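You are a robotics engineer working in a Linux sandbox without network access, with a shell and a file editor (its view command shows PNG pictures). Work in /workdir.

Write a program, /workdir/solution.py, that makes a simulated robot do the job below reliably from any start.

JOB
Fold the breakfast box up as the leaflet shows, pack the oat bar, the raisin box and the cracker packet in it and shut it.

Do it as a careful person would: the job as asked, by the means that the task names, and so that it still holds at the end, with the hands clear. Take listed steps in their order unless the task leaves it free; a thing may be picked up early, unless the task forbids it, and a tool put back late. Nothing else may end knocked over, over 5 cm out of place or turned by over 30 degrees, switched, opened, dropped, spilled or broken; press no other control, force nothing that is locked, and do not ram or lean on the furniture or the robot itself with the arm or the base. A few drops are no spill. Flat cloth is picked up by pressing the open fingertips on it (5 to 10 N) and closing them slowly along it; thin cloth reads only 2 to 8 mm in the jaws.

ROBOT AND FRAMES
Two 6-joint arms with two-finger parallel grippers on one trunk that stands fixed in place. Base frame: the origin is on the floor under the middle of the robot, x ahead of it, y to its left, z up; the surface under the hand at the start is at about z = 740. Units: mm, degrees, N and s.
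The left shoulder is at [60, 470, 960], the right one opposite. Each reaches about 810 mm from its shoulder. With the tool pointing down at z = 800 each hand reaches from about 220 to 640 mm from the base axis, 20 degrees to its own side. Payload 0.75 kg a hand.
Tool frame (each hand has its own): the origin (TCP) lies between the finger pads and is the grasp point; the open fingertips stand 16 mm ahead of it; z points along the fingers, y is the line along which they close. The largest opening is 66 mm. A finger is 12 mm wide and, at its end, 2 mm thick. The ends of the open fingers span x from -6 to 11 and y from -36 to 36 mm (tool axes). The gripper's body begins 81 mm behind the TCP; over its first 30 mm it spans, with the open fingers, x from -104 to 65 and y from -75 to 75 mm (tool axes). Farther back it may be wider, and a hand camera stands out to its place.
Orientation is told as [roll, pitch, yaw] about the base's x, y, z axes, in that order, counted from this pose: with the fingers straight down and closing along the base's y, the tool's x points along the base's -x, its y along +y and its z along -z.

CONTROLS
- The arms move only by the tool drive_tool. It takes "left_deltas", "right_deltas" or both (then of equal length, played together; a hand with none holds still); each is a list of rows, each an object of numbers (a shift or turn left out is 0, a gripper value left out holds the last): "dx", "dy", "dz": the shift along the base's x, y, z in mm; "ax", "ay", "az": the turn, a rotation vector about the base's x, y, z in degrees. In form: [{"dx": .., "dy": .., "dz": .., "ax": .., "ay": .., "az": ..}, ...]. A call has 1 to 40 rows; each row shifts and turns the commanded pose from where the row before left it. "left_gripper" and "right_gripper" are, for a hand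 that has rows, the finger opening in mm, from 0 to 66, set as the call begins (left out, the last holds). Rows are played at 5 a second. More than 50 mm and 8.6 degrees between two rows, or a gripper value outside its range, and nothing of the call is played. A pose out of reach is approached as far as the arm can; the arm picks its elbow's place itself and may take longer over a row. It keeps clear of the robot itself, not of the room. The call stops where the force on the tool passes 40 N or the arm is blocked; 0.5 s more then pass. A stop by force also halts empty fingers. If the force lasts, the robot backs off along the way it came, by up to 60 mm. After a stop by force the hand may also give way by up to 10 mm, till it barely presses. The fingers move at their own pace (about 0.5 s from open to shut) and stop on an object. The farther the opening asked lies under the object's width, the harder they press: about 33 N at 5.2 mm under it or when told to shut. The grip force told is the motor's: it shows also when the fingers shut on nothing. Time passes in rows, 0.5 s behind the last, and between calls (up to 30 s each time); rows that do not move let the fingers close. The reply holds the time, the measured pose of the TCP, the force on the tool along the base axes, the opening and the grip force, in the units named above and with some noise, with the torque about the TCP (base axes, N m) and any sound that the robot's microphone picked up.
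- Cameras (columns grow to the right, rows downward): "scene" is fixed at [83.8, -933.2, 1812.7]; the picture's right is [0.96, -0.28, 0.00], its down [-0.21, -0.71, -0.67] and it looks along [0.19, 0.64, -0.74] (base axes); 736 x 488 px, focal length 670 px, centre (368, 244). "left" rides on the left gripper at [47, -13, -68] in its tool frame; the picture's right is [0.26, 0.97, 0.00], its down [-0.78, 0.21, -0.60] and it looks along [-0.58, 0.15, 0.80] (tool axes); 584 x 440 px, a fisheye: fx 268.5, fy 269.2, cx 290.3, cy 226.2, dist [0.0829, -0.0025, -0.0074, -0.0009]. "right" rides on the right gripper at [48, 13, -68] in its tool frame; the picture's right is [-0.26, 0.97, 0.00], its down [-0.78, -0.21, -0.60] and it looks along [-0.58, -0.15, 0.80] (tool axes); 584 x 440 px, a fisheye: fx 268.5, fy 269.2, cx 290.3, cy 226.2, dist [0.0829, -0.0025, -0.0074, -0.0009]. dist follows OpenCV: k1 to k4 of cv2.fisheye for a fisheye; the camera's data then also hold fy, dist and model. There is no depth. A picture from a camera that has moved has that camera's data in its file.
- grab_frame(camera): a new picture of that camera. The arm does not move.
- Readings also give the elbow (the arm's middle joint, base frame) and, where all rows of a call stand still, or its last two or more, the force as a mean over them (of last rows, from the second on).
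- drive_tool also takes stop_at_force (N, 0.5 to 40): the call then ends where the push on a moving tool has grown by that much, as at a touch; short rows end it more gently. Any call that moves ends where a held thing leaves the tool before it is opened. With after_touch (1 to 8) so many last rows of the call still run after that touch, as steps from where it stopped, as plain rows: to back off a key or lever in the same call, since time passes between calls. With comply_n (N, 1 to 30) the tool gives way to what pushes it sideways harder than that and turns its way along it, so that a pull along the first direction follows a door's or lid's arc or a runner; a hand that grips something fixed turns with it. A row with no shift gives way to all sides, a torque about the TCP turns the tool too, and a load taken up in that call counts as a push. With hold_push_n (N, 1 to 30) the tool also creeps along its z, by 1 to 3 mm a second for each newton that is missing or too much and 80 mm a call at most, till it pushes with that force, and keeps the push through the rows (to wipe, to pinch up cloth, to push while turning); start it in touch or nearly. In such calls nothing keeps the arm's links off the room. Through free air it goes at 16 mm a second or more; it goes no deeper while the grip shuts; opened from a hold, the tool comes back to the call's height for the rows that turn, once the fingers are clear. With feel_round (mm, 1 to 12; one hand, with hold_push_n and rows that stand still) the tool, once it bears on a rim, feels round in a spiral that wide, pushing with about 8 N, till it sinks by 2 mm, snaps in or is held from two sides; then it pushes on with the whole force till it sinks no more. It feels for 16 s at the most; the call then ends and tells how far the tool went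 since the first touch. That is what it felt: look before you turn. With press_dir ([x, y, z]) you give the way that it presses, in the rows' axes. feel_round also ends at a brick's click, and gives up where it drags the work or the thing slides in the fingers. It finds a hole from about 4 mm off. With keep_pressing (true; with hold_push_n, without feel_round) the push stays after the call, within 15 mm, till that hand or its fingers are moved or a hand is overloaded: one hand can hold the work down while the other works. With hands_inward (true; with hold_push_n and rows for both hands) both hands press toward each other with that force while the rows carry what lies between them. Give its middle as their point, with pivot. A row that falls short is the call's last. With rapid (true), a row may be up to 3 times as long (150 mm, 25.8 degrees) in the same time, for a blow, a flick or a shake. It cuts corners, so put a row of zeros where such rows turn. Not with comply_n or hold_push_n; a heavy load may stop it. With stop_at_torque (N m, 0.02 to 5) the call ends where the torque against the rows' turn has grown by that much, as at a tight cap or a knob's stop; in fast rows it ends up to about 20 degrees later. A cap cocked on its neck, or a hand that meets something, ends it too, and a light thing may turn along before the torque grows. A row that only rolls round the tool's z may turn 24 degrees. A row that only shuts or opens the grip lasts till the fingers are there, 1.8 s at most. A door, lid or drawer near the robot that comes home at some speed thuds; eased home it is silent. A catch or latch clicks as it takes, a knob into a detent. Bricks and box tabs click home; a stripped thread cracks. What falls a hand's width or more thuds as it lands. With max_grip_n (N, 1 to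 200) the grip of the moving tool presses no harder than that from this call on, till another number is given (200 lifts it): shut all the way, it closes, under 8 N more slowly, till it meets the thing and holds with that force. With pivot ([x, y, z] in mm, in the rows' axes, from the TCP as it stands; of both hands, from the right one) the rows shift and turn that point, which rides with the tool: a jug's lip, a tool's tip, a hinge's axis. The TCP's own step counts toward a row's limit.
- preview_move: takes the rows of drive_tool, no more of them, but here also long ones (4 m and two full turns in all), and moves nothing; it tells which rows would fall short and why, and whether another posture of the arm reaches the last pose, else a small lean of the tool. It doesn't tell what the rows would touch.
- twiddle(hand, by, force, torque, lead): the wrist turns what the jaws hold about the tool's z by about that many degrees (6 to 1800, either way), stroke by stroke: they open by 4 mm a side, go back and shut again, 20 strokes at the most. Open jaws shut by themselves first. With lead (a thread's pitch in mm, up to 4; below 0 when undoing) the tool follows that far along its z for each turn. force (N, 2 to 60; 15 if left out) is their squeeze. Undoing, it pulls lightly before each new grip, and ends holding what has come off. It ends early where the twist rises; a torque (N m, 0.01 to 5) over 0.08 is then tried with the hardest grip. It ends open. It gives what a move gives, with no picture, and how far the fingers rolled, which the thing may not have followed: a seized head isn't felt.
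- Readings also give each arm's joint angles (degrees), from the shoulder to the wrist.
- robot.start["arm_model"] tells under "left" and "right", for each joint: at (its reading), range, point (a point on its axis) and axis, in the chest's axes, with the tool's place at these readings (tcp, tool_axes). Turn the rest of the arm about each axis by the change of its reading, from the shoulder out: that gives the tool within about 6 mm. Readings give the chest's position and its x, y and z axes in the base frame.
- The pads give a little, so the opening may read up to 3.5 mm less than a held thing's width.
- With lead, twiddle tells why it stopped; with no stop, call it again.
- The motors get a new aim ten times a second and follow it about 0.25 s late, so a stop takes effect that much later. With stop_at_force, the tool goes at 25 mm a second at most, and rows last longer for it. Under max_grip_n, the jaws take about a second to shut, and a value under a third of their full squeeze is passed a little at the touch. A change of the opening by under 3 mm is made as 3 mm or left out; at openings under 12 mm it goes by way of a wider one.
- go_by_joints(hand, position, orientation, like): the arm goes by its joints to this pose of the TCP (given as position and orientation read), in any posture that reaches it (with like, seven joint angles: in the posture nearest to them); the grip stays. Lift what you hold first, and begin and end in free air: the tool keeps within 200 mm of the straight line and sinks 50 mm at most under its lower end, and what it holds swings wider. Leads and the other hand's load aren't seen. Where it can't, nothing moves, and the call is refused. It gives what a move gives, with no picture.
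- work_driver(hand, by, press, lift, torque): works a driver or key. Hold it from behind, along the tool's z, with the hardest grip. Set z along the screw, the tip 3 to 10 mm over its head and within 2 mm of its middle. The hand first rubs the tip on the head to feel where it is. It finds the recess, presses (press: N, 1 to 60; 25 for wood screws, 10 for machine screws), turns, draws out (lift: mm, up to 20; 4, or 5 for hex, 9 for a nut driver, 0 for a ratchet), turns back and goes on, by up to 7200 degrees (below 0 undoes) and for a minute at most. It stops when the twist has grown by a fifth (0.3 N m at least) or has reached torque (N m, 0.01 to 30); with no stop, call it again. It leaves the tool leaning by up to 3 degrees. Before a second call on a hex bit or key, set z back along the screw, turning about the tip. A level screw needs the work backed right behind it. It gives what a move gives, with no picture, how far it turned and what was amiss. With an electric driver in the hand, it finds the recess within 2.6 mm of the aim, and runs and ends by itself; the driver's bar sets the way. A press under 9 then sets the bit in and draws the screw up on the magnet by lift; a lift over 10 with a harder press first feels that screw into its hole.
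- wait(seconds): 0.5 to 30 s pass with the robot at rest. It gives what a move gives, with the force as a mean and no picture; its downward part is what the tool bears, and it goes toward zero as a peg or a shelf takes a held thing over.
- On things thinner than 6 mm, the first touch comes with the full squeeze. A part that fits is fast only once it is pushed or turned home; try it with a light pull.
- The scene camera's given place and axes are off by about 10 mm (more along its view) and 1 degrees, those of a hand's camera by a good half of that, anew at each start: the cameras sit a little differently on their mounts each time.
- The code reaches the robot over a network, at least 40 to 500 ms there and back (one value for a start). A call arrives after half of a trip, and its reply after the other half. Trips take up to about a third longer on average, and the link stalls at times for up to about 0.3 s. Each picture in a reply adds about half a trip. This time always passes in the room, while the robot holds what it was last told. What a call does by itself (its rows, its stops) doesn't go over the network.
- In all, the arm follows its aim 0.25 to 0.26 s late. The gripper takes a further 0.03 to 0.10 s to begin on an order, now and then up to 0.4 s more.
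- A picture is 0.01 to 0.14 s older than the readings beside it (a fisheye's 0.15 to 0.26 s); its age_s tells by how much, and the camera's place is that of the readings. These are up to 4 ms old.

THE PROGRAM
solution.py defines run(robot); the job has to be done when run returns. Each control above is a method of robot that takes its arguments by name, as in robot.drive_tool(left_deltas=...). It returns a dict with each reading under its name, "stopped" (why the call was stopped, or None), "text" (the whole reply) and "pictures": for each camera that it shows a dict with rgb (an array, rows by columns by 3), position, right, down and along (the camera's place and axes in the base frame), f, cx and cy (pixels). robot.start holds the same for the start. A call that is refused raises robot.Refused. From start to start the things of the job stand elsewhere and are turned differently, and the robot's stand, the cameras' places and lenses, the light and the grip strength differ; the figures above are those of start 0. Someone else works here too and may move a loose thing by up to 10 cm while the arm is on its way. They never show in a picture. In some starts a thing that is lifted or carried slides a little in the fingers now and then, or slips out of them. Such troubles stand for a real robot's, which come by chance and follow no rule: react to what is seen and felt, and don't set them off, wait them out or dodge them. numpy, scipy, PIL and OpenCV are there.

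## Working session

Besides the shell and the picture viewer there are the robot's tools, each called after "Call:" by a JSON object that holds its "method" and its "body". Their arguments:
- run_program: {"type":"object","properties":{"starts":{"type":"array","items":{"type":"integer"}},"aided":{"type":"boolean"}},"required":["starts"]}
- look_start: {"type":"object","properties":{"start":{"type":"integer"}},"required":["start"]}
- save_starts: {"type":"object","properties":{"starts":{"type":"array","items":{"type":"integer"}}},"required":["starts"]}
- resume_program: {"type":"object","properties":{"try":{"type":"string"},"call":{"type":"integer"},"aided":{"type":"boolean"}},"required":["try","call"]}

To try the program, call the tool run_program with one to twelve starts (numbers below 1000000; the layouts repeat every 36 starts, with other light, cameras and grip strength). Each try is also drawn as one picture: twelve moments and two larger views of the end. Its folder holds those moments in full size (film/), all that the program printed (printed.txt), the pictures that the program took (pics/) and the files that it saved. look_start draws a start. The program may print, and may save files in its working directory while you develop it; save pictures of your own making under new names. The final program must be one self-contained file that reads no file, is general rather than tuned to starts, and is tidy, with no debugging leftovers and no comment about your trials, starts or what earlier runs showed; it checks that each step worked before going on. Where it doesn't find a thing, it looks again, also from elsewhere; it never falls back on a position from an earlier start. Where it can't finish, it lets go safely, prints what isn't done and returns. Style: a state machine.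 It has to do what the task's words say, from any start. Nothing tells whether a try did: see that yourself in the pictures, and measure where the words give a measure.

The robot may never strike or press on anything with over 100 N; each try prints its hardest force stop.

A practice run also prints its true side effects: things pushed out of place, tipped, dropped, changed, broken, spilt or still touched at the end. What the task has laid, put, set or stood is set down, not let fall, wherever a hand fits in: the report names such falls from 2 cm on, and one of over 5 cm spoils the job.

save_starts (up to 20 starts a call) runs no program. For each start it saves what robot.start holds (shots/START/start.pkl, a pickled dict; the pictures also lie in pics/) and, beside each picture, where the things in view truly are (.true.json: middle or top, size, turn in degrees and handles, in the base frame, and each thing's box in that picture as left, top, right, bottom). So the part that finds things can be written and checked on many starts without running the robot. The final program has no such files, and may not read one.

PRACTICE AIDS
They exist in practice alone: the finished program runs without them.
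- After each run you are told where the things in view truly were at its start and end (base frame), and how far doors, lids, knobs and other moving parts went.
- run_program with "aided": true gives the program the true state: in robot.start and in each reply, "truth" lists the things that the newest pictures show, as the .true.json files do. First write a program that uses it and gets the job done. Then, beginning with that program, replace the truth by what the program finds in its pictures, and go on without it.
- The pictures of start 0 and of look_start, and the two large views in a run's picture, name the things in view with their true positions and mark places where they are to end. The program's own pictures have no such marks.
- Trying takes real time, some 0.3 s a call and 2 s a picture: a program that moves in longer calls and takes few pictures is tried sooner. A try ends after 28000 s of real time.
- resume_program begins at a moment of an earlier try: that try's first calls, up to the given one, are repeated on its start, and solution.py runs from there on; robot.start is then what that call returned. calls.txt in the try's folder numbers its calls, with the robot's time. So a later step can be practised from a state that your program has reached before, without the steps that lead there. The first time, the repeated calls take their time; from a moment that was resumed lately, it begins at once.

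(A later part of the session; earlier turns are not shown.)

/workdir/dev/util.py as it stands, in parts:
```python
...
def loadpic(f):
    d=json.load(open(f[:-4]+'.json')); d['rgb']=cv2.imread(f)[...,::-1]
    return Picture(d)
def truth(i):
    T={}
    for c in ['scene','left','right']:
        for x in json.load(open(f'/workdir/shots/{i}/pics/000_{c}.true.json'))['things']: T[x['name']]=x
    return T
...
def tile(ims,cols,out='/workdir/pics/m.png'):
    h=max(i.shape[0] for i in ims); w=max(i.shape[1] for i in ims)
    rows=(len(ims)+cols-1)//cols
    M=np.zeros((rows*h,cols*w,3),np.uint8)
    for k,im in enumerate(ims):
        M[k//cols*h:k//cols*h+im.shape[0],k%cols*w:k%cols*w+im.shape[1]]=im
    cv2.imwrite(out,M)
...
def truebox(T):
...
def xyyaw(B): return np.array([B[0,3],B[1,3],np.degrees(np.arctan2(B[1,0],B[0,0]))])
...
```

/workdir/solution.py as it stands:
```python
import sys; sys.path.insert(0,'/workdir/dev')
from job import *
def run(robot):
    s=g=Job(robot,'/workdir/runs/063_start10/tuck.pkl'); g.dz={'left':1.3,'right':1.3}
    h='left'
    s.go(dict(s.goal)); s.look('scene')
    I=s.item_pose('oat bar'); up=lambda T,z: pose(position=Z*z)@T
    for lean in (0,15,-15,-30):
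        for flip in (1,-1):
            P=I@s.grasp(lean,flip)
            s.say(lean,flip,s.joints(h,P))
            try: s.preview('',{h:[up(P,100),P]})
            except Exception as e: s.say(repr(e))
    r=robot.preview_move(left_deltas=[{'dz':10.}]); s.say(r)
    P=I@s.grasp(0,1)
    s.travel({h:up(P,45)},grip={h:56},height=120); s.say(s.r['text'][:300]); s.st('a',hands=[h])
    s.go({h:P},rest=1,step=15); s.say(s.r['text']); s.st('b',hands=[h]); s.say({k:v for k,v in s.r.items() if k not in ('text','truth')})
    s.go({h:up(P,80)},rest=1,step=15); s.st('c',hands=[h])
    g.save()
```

```bash
cd /workdir; for r in 055 056 057 058 059 060 061 062 063 064 067 068; do echo "== $r"; tail -n +4 runs/${r}_start10/solution.py | cut -c1-260 | head -16; done; python3 - <<'E'
import sys; sys.path.insert(0,'dev')
from util import *
for i in range(20):
    T=truth(i); B=xyyaw(truebox(T))
    print(i,B.round(0),[ (n[:3],T[n]['centre'][:2],T[n]['yaw']) for n in ('oat bar','raisin box','cracker packet') if n in T], [(T[n]['centre'][:2],T[n]['yaw']) for n in T if 'leaf' in n])
E
```

```text
== 055
    s=g=Job(robot,'/workdir/runs/052_start10/tuck.pkl'); g.dz={'left':1.3,'right':1.3}
    h,o='right','left'; N=('back','lid','tuck','wing-','wing+','side+')
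    try:
        s.go({h:s.goal[h]}); s.look('scene')
        s.lift_lid(); s.mark('lifted')
        s.raise_lid(); s.look('scene'); s.mark('lid30')
    except (Unreachable,AssertionError) as e: g.say('FAIL',repr(e))
    g.save()
== 056
    s=g=Job(robot,'/workdir/runs/046_start10/locked.pkl'); g.dz={'left':1.3,'right':1.3}
    try:
        s.go(dict(s.goal)); s.look('scene')
        s.travel({'right':s.park('right')})
        s.take_side(); s.slide_tray(385,160,0); s.mark('slid')
        s.tilt_tray(); s.mark('tilted')
    except (Unreachable,AssertionError) as e: g.say('FAIL',repr(e))
    g.save()
== 057
    s=g=Job(robot,'/workdir/runs/056_start10/tilted.pkl'); g.dz={'left':1.3,'right':1.3}
    try:
        s.go(dict(s.goal)); s.look('scene')
        s.raise_back(); s.mark('raised')
        s.wing(-1); s.mark('wing')
    except (Unreachable,AssertionError) as e: g.say('FAIL',repr(e))
    g.save()
== 058
    s=g=Job(robot,'/workdir/runs/057_start10/raised.pkl'); g.dz={'left':1.3,'right':1.3}
    s.go(dict(s.goal)); s.look('scene'); B=s.sync()
    def L(u,v,z,lean,c): return B@frame([u,v,z],[0,-sd(lean),-cd(lean)],c)
    def R(k,a,v=-308,r=29,lean=48,c=-1): return B@frame([k*(91.7+r*cd(a)+9*sd(a)),v,max(5,r*sd(a))],[0,sd(lean),-cd(lean)],c*X)
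    for k in (-1,1):
        rp=[R(k,0,-400),R(k,0,-340),R(k,0),R(k,60),R(k,110),R(k,168)]
        s.preview('alone k%d'%k,{'right':rp})
        for tag,u,v,lean,c in (('X235',50,-235,25,X),('X200',50,-200,30,X),('X200u0',0,-200,30,X),('X215u0',0,-215,25,X),('Y235',50,-235,25,k*Y),('Y235f',50,-235,25,-k*Y),('Y215u0',0,-215,25,k*Y),('-X215',0,-215,15,-X)):
            try: s.preview('%s k%d'%(tag,k),{'left':[L(k*u,v,100,lean,c),L(k*u,v,3,lean,c)],'right':rp})
            except Exception as e: s.say(tag,repr(e))
    g.save()
== 059
    s=g=Job(robot,'/workdir/runs/057_start10/raised.pkl'); g.dz={'left':1.3,'right':1.3}
    try:
        s.go(dict(s.goal)); s.look('scene')
        s.take_side(); s.slide_tray(388,175,0); s.jaws('left',34); s.go({'left':s.side_grip(s.sync(),z=90)}); s.mark('slid')
        s.wing(-1); s.mark('wing1')
        s.wing(1); s.mark('wing2')
    except (Unreachable,AssertionError) as e: g.say('FAIL',repr(e))
    g.save()
== 060
    s=g=Job(robot,'/workdir/runs/059_start10/slid.pkl'); g.dz={'left':1.3,'right':1.3}
    try:
        s.go(dict(s.goal)); s.look('scene')
        s.wing(-1); s.mark('wing1')
        s.wing(1); s.mark('wing2')
    except (Unreachable,AssertionError) as e: g.say('FAIL',repr(e))
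    g.save()
== 061
    s=g=Job(robot,'/workdir/runs/059_start10/slid.pkl'); g.dz={'left':1.3,'right':1.3}
    try:
        s.go(dict(s.goal)); s.look('scene')
        s.lid_flap('wing-',-262,1,172,(45,-228)); s.mark('wing1')
        s.lid_flap('wing+',-262,-1,172,(-45,-228)); s.mark('wing2')
        s.lid_flap('tuck',0,-1,115,(0,-235)); s.mark('tuck')
    except (Unreachable,AssertionError) as e: g.say('FAIL',repr(e))
    g.save()
== 062
    s=g=Job(robot,'/workdir/runs/059_start10/slid.pkl'); g.dz={'left':1.3,'right':1.3}
    try:
        s.go(dict(s.goal)); s.look('scene')
        s.lid_flap('wing-',-262,1,172,(45,-228)); s.mark('wing1')
        s.lid_flap('wing+',-262,-1,172,(-45,-228)); s.mark('wing2')
        s.lid_flap('tuck',0,-1,115,(0,-235)); s.mark('tuck')
    except (Unreachable,AssertionError) as e: g.say('FAIL',repr(e))
    g.save()
== 063
    s=g=Job(robot,'/workdir/runs/062_start10/wing2.pkl'); g.dz={'left':1.3,'right':1.3}
    try:
        s.go(dict(s.goal)); s.look('scene')
        s.tuck(); s.mark('tuck')
    except (Unreachable,AssertionError) as e: g.say('FAIL',repr(e))
    g.save()
== 064
    s=g=Job(robot,'/workdir/runs/063_start10/tuck.pkl'); g.dz={'left':1.3,'right':1.3}
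    try:
        s.go(dict(s.goal)); s.look('scene')
        s.pack('oat bar',(0,-48,0),36); s.pack('cracker packet',(-38,32,90),50); s.pack('raisin box',(40,25,90),42); s.mark('packed')
        s.shut()
    except (Unreachable,AssertionError) as e: g.say('FAIL',repr(e))
    g.save()
== 067
    s=g=Job(robot,'/workdir/runs/064_start10/slid.pkl'); g.dz={'left':1.3,'right':1.3}
    try:
        s.go(dict(s.goal)); s.look('scene')
        s.shut3()
    except (Unreachable,AssertionError) as e: g.say('FAIL',repr(e))
    g.save()
== 068
    s=g=Job(robot,'/workdir/runs/067_start10/ajar.pkl'); g.dz={'left':1.3,'right':1.3}
    try:
        s.go(dict(s.goal)); s.look('scene')
        s.shut4()
    except (Unreachable,AssertionError) as e: g.say('FAIL',repr(e))
    g.save()
0 [345. -91. -24.] [('oat', [238.0, 213.0], -72.0), ('rai', [384.0, 201.0], -80.0), ('cra', [501.0, 196.0], 21.0)] []
1 [297. -42. -21.] [('oat', [374.0, 444.0], -178.0), ('rai', [284.0, 334.0], -128.0), ('cra', [483.0, 199.0], -101.0)] []
2 [ 403. -248.    6.] [('oat', [256.0, 19.0], -67.0), ('rai', [588.0, 141.0], -73.0), ('cra', [338.0, 147.0], -64.0)] [([688.0, -190.0], -90.0)]
3 [ 464. -266.    8.] [('oat', [506.0, 202.0], 112.0), ('rai', [305.0, 15.0], -134.0), ('cra', [364.0, 107.0], -175.0)] []
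4 [ 301. -195.    7.] [('oat', [253.0, 106.0], 101.0), ('rai', [344.0, 79.0], 42.0), ('cra', [466.0, 225.0], -52.0)] []
5 [ 337. -155.   15.] [('oat', [391.0, 140.0], -165.0), ('rai', [546.0, 119.0], -85.0), ('cra', [448.0, 251.0], -105.0)] []
6 [ 475. -259.   21.] [('oat', [328.0, 59.0], 82.0), ('rai', [482.0, 128.0], 49.0), ('cra', [625.0, 79.0], 120.0)] []
7 [ 345. -253.   13.] [('oat', [371.0, 179.0], 144.0), ('rai', [502.0, 145.0], 68.0), ('cra', [398.0, 76.0], -170.0)] [([692.0, -207.0], -79.0)]
8 [ 383. -159.   20.] [('oat', [528.0, 174.0], 154.0), ('rai', [526.0, 34.0], 112.0), ('cra', [361.0, 187.0], 11.0)] []
9 [478.  -0.  12.] [('oat', [336.0, 332.0], -125.0), ('rai', [592.0, 311.0], 118.0), ('cra', [447.0, 304.0], -109.0)] []
10 [335. -22.  -5.] [('oat', [253.0, 392.0], -6.0), ('rai', [420.0, 389.0], 81.0), ('cra', [583.0, 158.0], 11.0)] []
11 [ 315. -186.  -21.] [('oat', [257.0, 163.0], 43.0), ('rai', [604.0, 107.0], 114.0), ('cra', [414.0, 96.0], -106.0)] [([675.0, -209.0], -102.0)]
12 [ 431. -219.  -30.] [('oat', [498.0, 162.0], 15.0), ('rai', [468.0, 78.0], -36.0), ('cra', [318.0, 116.0], -30.0)] []
13 [ 478. -175.   19.] [('oat', [555.0, 387.0], 158.0), ('rai', [468.0, 212.0], -141.0), ('cra', [613.0, 109.0], -17.0)] []
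14 [341. -51.  19.] [('oat', [404.0, 244.0], 15.0), ('rai', [527.0, 162.0], 107.0), ('cra', [219.0, 286.0], -151.0)] []
15 [ 320. -187.    3.] [('oat', [451.0, 228.0], 112.0), ('rai', [300.0, 144.0], -66.0), ('cra', [478.0, 47.0], -96.0)] []
16 [ 474. -218.   -5.] [('oat', [379.0, 204.0], -15.0), ('rai', [301.0, -3.0], -33.0), ('cra', [620.0, 209.0], 81.0)] []
17 [351.  16.  16.] [('oat', [242.0, 282.0], 119.0), ('rai', [339.0, 329.0], -153.0), ('cra', [522.0, 207.0], -14.0)] []
18 [ 460. -187.    8.] [('oat', [236.0, 118.0], 12.0), ('rai', [403.0, 281.0], 119.0), ('cra', [397.0, 88.0], 49.0)] []
19 [306. -73.   5.] [('oat', [254.0, 378.0], 13.0), ('rai', [420.0, 226.0], -86.0), ('cra', [455.0, 330.0], -109.0)] [([665.0, -170.0], -95.0)]
```

```bash
cd /workdir; cat runs/004_start17/solution.py | cut -c1-220; echo; cat runs/005_start10/solution.py | cut -c1-220 | head -40; grep -h -i "short" runs/06[459]*/log.txt runs/06[459]*/calls.txt | cut -c1-400 | head; cat dev/t12.py dev/t13.py | cut -c1-220
```

```text
import sys; sys.path.insert(0,'/workdir/dev')
from mot import *
def run(robot):
    g=Rig(robot)
    rng=np.random.default_rng(1)
    b=np.array(g.truth['breakfast box']['centre'])
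    park={'left':rpy([300,430,1000]),'right':rpy([300,-430,1000])}
    g.go(park,rest=2); g.look('scene')
    for h in HANDS:
        M=inverse(tool_pose(robot.start,h))@Picture(robot.start['pictures'][h]).told
        k=0
        while k<16:
            T=rpy([b[0]+rng.uniform(-80,120),b[1]+rng.uniform(-170,170),rng.uniform(810,900)],rng.uniform(-45,45),rng.uniform(-40,45),rng.uniform(-120,120))
            q=g.q(h); ok=True
            for P in between(g.cmd[h],T):
                q2=joints_for(h,P,q)
                if joint_margin(q2)<4 or np.abs(q2-q).max()>25 or (P[:3,3]-200*P[:3,2])[0]<200 or (P[:3,3]-200*P[:3,2])[0]>520 or P[2,2]>-0.55: ok=False;break
                q=q2
            if not ok: continue
            C=T@M; hit=C[:3,3]+C[:3,2]*(740-C[2,3])/min(C[2,2],-0.01)
            if np.linalg.norm(hit-b)>90: continue
            g.go({h:T},rest=2,grip={h:66 if k%4 else 0}); g.look(h); k+=1
        T=g.cmd[h].copy(); T[2,3]=950
        g.go({h:T}); g.go({h:park[h]})
    g.save()

import sys; sys.path.insert(0,'/workdir/dev')
from ex import *
def run(robot):
    g=Rig(robot); g.world=pickle.load(open('/workdir/dev/W10.pkl','rb')); g.goal={h:g.at(h) for h in HANDS}
    B=g.world.box()
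    def L(p): return B@frame(p,[0.15,-.45,-1],Y)
    def R(u,z,a=10,w=40): return B@frame([u,-60,z],[-sd(a),0.15,-cd(a)],X,w/2)
    g.go({'left':L([0,60,100]),'right':R(152,100)},grip={'left':0,'right':40},rest=1,free=True); status(g,'above')
    g.go({'left':L([0,60,50]),'right':R(152,60)},rest=1,free=True); status(g,'above')
    g.go({'left':L([0,60,15]),'right':R(152,15)},rest=1,free=True); status(g,'near')
    g.go({'left':L([0,60,-5]),'right':R(152,-2)},rest=1,step=8); status(g,'down')
    g.look('right'); g.look('scene'); g.mark('down'); g.show=['right']
    for u in [147,144,141]:
        g.go({'right':R(u,-1)},rest=1); status(g,'in','side+')
    for a in [5,10,20,30,45,60,75,90]:
        g.go({'right':R(96.5+44*cd(a),44*sd(a)*0.85,10)},rest=1,step=5); status(g,'arc%d'%a,'side+','fear+')
        if a in (10,45,90): g.look('right'); g.look('scene')
    for u in [110,125,140,160]:
        g.go({'right':R(u,30,10)},rest=1,step=5); status(g,'back','side+')
    robot.wait(seconds=10)
    g.go({'right':R(160,80,10)},rest=1); status(g,'back','side+')
    g.save()
 left hand would fall short: row 2 (row 2: the arm would meet the robot's body; short by 54.0 mm and 3.0 degrees; no clear posture reaches the last pose from here; it does with the tool turned by [1.0, 15.0, 0.0] degrees about the base axes)
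 left hand would fall short: row 2 (row 2: the arm would meet the robot's body; short by 23.0 mm and 1.0 degrees; no clear posture reaches the last pose from here; it does with the tool turned by [1.0, 15.0, 0.0] degrees about the base axes)
 left hand would fall short: row 1, 2 (row 1: the arm would meet the robot's body; short by 6.0 mm and 1.0 degrees; no clear posture reaches the last pose from here; it does with the tool turned by [4.0, 30.0, -1.0] degrees about the base axes)
from off import *
B=on_table(385,160,0)
def show(tag,h,T): print(tag,h,s.joints(h,T))
for c in (1,-1):
    for lean in (25,45,55):
        show('holder c%d l%d'%(c,lean),'right',B@frame([0,-120,3],[0,sd(lean),-cd(lean)],c*X))
        for u in (-120,120): show('  rod u%d'%u,'right',B@frame([u,-310,3],[0,sd(lean),-cd(lean)],c*X))
for c in (1,-1):
    for a in (0,30,55,70):
        show('tilt c%d a%d'%(c,a),'left',B@turn_about([0,-101.6,1.5],X,a)@frame([-96.5,30,25],[0,-sd(35),-cd(35)],c*X))
    for u in (-50,50): show('lidhold','left',B@frame([u,-240,3],[0,-sd(25),-cd(25)],c*X))
for c in (1,-1):
    for lean in (50,12): show('straddle c%d'%c,'right',B@frame([0,-80,60],[0,sd(lean),-cd(lean)],c*Y))
    show('horn c%d'%c,'left',B@frame([0,95,45],[0,-sd(45),-cd(45)],c*Y))
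from util import *
from mot import *
from ex import frame
for run in ['../runs/004_start10','../runs/004_start17']:
    L=pickle.load(open(run+'/log.pkl','rb')); B=truebox({t['name']:t for t in L[0]['r']['truth']})
    D=[d for d in pickle.load(open('cal.pkl','rb')) if d['run']==run and d['n']>50]
    W0=pickle.load(open('W%s.pkl'%run[-2:],'rb')); print(W0.x[:20].round(1),'\n',W0.x[20:40].round(1))
    for N in (3,5,8,16):
        W=World(); W.x[W.BOX]=xyyaw(B)+[5,-5,1]
        t=time.time()
        for h in HANDS:
            for k,d in enumerate([d for d in D if d['h']==h][:N]):
                p=d['pic']; p.name=d['h']; p.joints=joints_for(d['h'],d['T'],d['q'])
                r=W.update([p],(40,30,20,12,8,5,3) if k==0 else (24,16,12,8,5,3))
        out=[]
        for h in HANDS:
            for c in (X,Y):
                T=W.box()@frame([0,30,0],[0,SIDE[h]*.3,-1],c); q=W.readings_for(h,T,np.array([45,30,85,0,60,0.]))
                f=lambda x: apply(inverse(W.box(x))@W.tool(h,q,x),TIP)
                J=np.column_stack([(f(W.x+0.01*e)-f(W.x))/0.01 for e in np.eye(len(W.x))])
                out+=[apply(inverse(W0.box())@W0.tool(h,q),TIP)-f(W.x),np.sqrt(np.diag(J@W.cov@J.T))]
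        print(N,'%.0fs'%(time.time()-t),xyyaw(W.box())-xyyaw(B),*out)
```

```bash
cd /workdir; tail -n 12 runs/069_start10/log.txt | cut -c1-1500; ls runs/037_start10/pics runs/062_start10/pics | head -60 | tr '\n' ' '
```

```text
right_wrist_force: [3.7, 0.7, -3.0]
right_ft_torque: [0.09, 0.02, 0.09]
right_width: 0.0
right_gripper_force: 3.9
right_joint angles: [9.5, 20.6, 0.0, 130.8, 73.8, 47.0, -137.6]
right_elbow: [219.0, -443.0, 1220.0]
left joints allow a turn about the tool's z of: [160.0, -140.0]
chest position: [0.1, 0.0, 959.9]
chest axes: [[1.0, 0.0, 0.0], [0.0, 1.0, 0.0], [0.0, 0.0, 1.0]]
b 331 box 385,183,-3 l tip [-148.6  208.6    2.9] err [-1.4 -0.1 -1.5] F [ 2 -1  4]
{'stopped': None, 'time_s': 573.0, 'left_position': [251.0, 398.5, 757.4], 'left_orientation': [1.8, 4.2, -5.0], 'left_wrist_force': [1.8, -1.5, 3.9], 'left_ft_torque': [0.03, 0.19, 0.11], 'left_width': 55.9, 'left_gripper_force': 0.0, 'left_joint angles': [21.1, 12.4, 0.0, 148.7, -1.4, 23.5, 17.3], 'left_elbow': [173.8, 426.1, 1240.1], 'right_position': [366.7, -276.4, 817.4], 'right_orientation': [2.7, -45.8, 83.9], 'right_wrist_force': [3.7, 0.7, -3.0], 'right_ft_torque': [0.09, 0.02, 0.09], 'right_width': 0.0, 'right_gripper_force': 3.9, 'right_joint angles': [9.5, 20.6, 0.0, 130.8, 73.8, 47.0, -137.6], 'right_elbow': [219.0, -443.0, 1220.0], "left joints allow a turn about the tool's z of": [160.0, -140.0], 'chest position': [0.1, 0.0, 959.9], 'chest axes': [[1.0, 0.0, 0.0], [0.0, 1.0, 0.0], [0.0, 0.0, 1.0]], 'pictures': {}}
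c 332 box 385,183,-3 l tip [-147.4  209.2   85.2] err [-0.3  0.7  0.9] F [ 0  0 -7]
runs/037_start10/pics: 166_right.json 166_right.png 167_scene.json 167_scene.png 184_left.json 184_left.png 194_left.json 194_left.png  runs/062_start10/pics: 286_scene.json 286_scene.png 290_scene.json 290_scene.png 298_right.json 298_right.png 319_right.json 319_right.png 323_scene.json 323_scene.png 327_scene.json 327_scene.png 337_right.json 337_right.png 363_right.json 363_right.png 367_scene.json 367_scene.png 371_scene.json 371_scene.png 379_right.json 379_right.png 389_right.json 389_right.png 
```

```bash
cd /workdir; cat > dev/t18.py <<'E'
from util import *
ims=[]
fs=[f'/workdir/shots/{i}/pics/000_right.png' for i in (0,3,5,8,11,13,16,18)]+['/workdir/runs/037_start10/pics/166_right.png','/workdir/runs/037_start10/pics/184_left.png','/workdir/runs/062_start10/pics/319_right.png','/workdir/runs/062_start10/pics/389_right.png']
for f in fs:
    p=loadpic(f)
    sm=cv2.GaussianBlur(p.rgb.astype(np.float32),(0,0),0.8)+4
    a,b=np.log(sm[...,0]/sm[...,1]),np.log(sm[...,1]/sm[...,2])
    lit=p.light>p.dark
    h,e=np.histogram((a+b)[lit],bins=np.arange(-0.2,1.5,0.1)); print(f[-28:],(100*h/h.sum()).round().astype(int),round(p.dark))
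    ev=np.clip((a+b-0.55)/0.2,-1,1)*lit
    ims+=[cv2.resize(p.rgb[::-1,::-1,::-1],None,fx=.45,fy=.45),cv2.resize(cv2.cvtColor((ev*127+128).astype(np.uint8),cv2.COLOR_GRAY2BGR)[::-1,::-1],None,fx=.45,fy=.45)]
tile(ims,6)
E
cd dev; python3 t18.py
```

```text
r/shots/0/pics/000_right.png [ 0  0 23 15  4  6  3  5 20 17  6  1  0  0  0  0] 57
r/shots/3/pics/000_right.png [ 0  1 45  9  4  6  2 17 13  1  1  0  0  0  0  0] 58
r/shots/5/pics/000_right.png [ 0  1 39 12  6  8  2 20  9  1  1  0  0  0  0  0] 58
r/shots/8/pics/000_right.png [ 0 14 34  8  6  2 15 19  1  0  0  0  0  0  0  0] 57
/shots/11/pics/000_right.png [ 0  1  2 47  7  4  4  1 17 15  1  1  1  0  0  0] 62
/shots/13/pics/000_right.png [ 0  0 30 18  4  5  6  9 22  3  1  0  0  0  0  0] 50
/shots/16/pics/000_right.png [ 0  1 31 31  3  4  5  2 16  4  0  1  0  0  0  0] 50
/shots/18/pics/000_right.png [ 3  4 58  6  3  1  3 20  1  1  0  0  0  0  0  0] 56
7_start10/pics/166_right.png [ 0  0  4 21  9  4  1  1 20 28  9  3  0  0  0  0] 47
37_start10/pics/184_left.png [ 0  0  1 24 21  5  1  1  2 17 21  6  1  0  0  0] 49
2_start10/pics/319_right.png [ 0  0  1 11 23  6  5  2 25 13  9  3  1  1  1  0] 43
2_start10/pics/389_right.png [ 0  2 30 21  1  0  0  0 12 27  7  1  0  0  0  0] 66
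```

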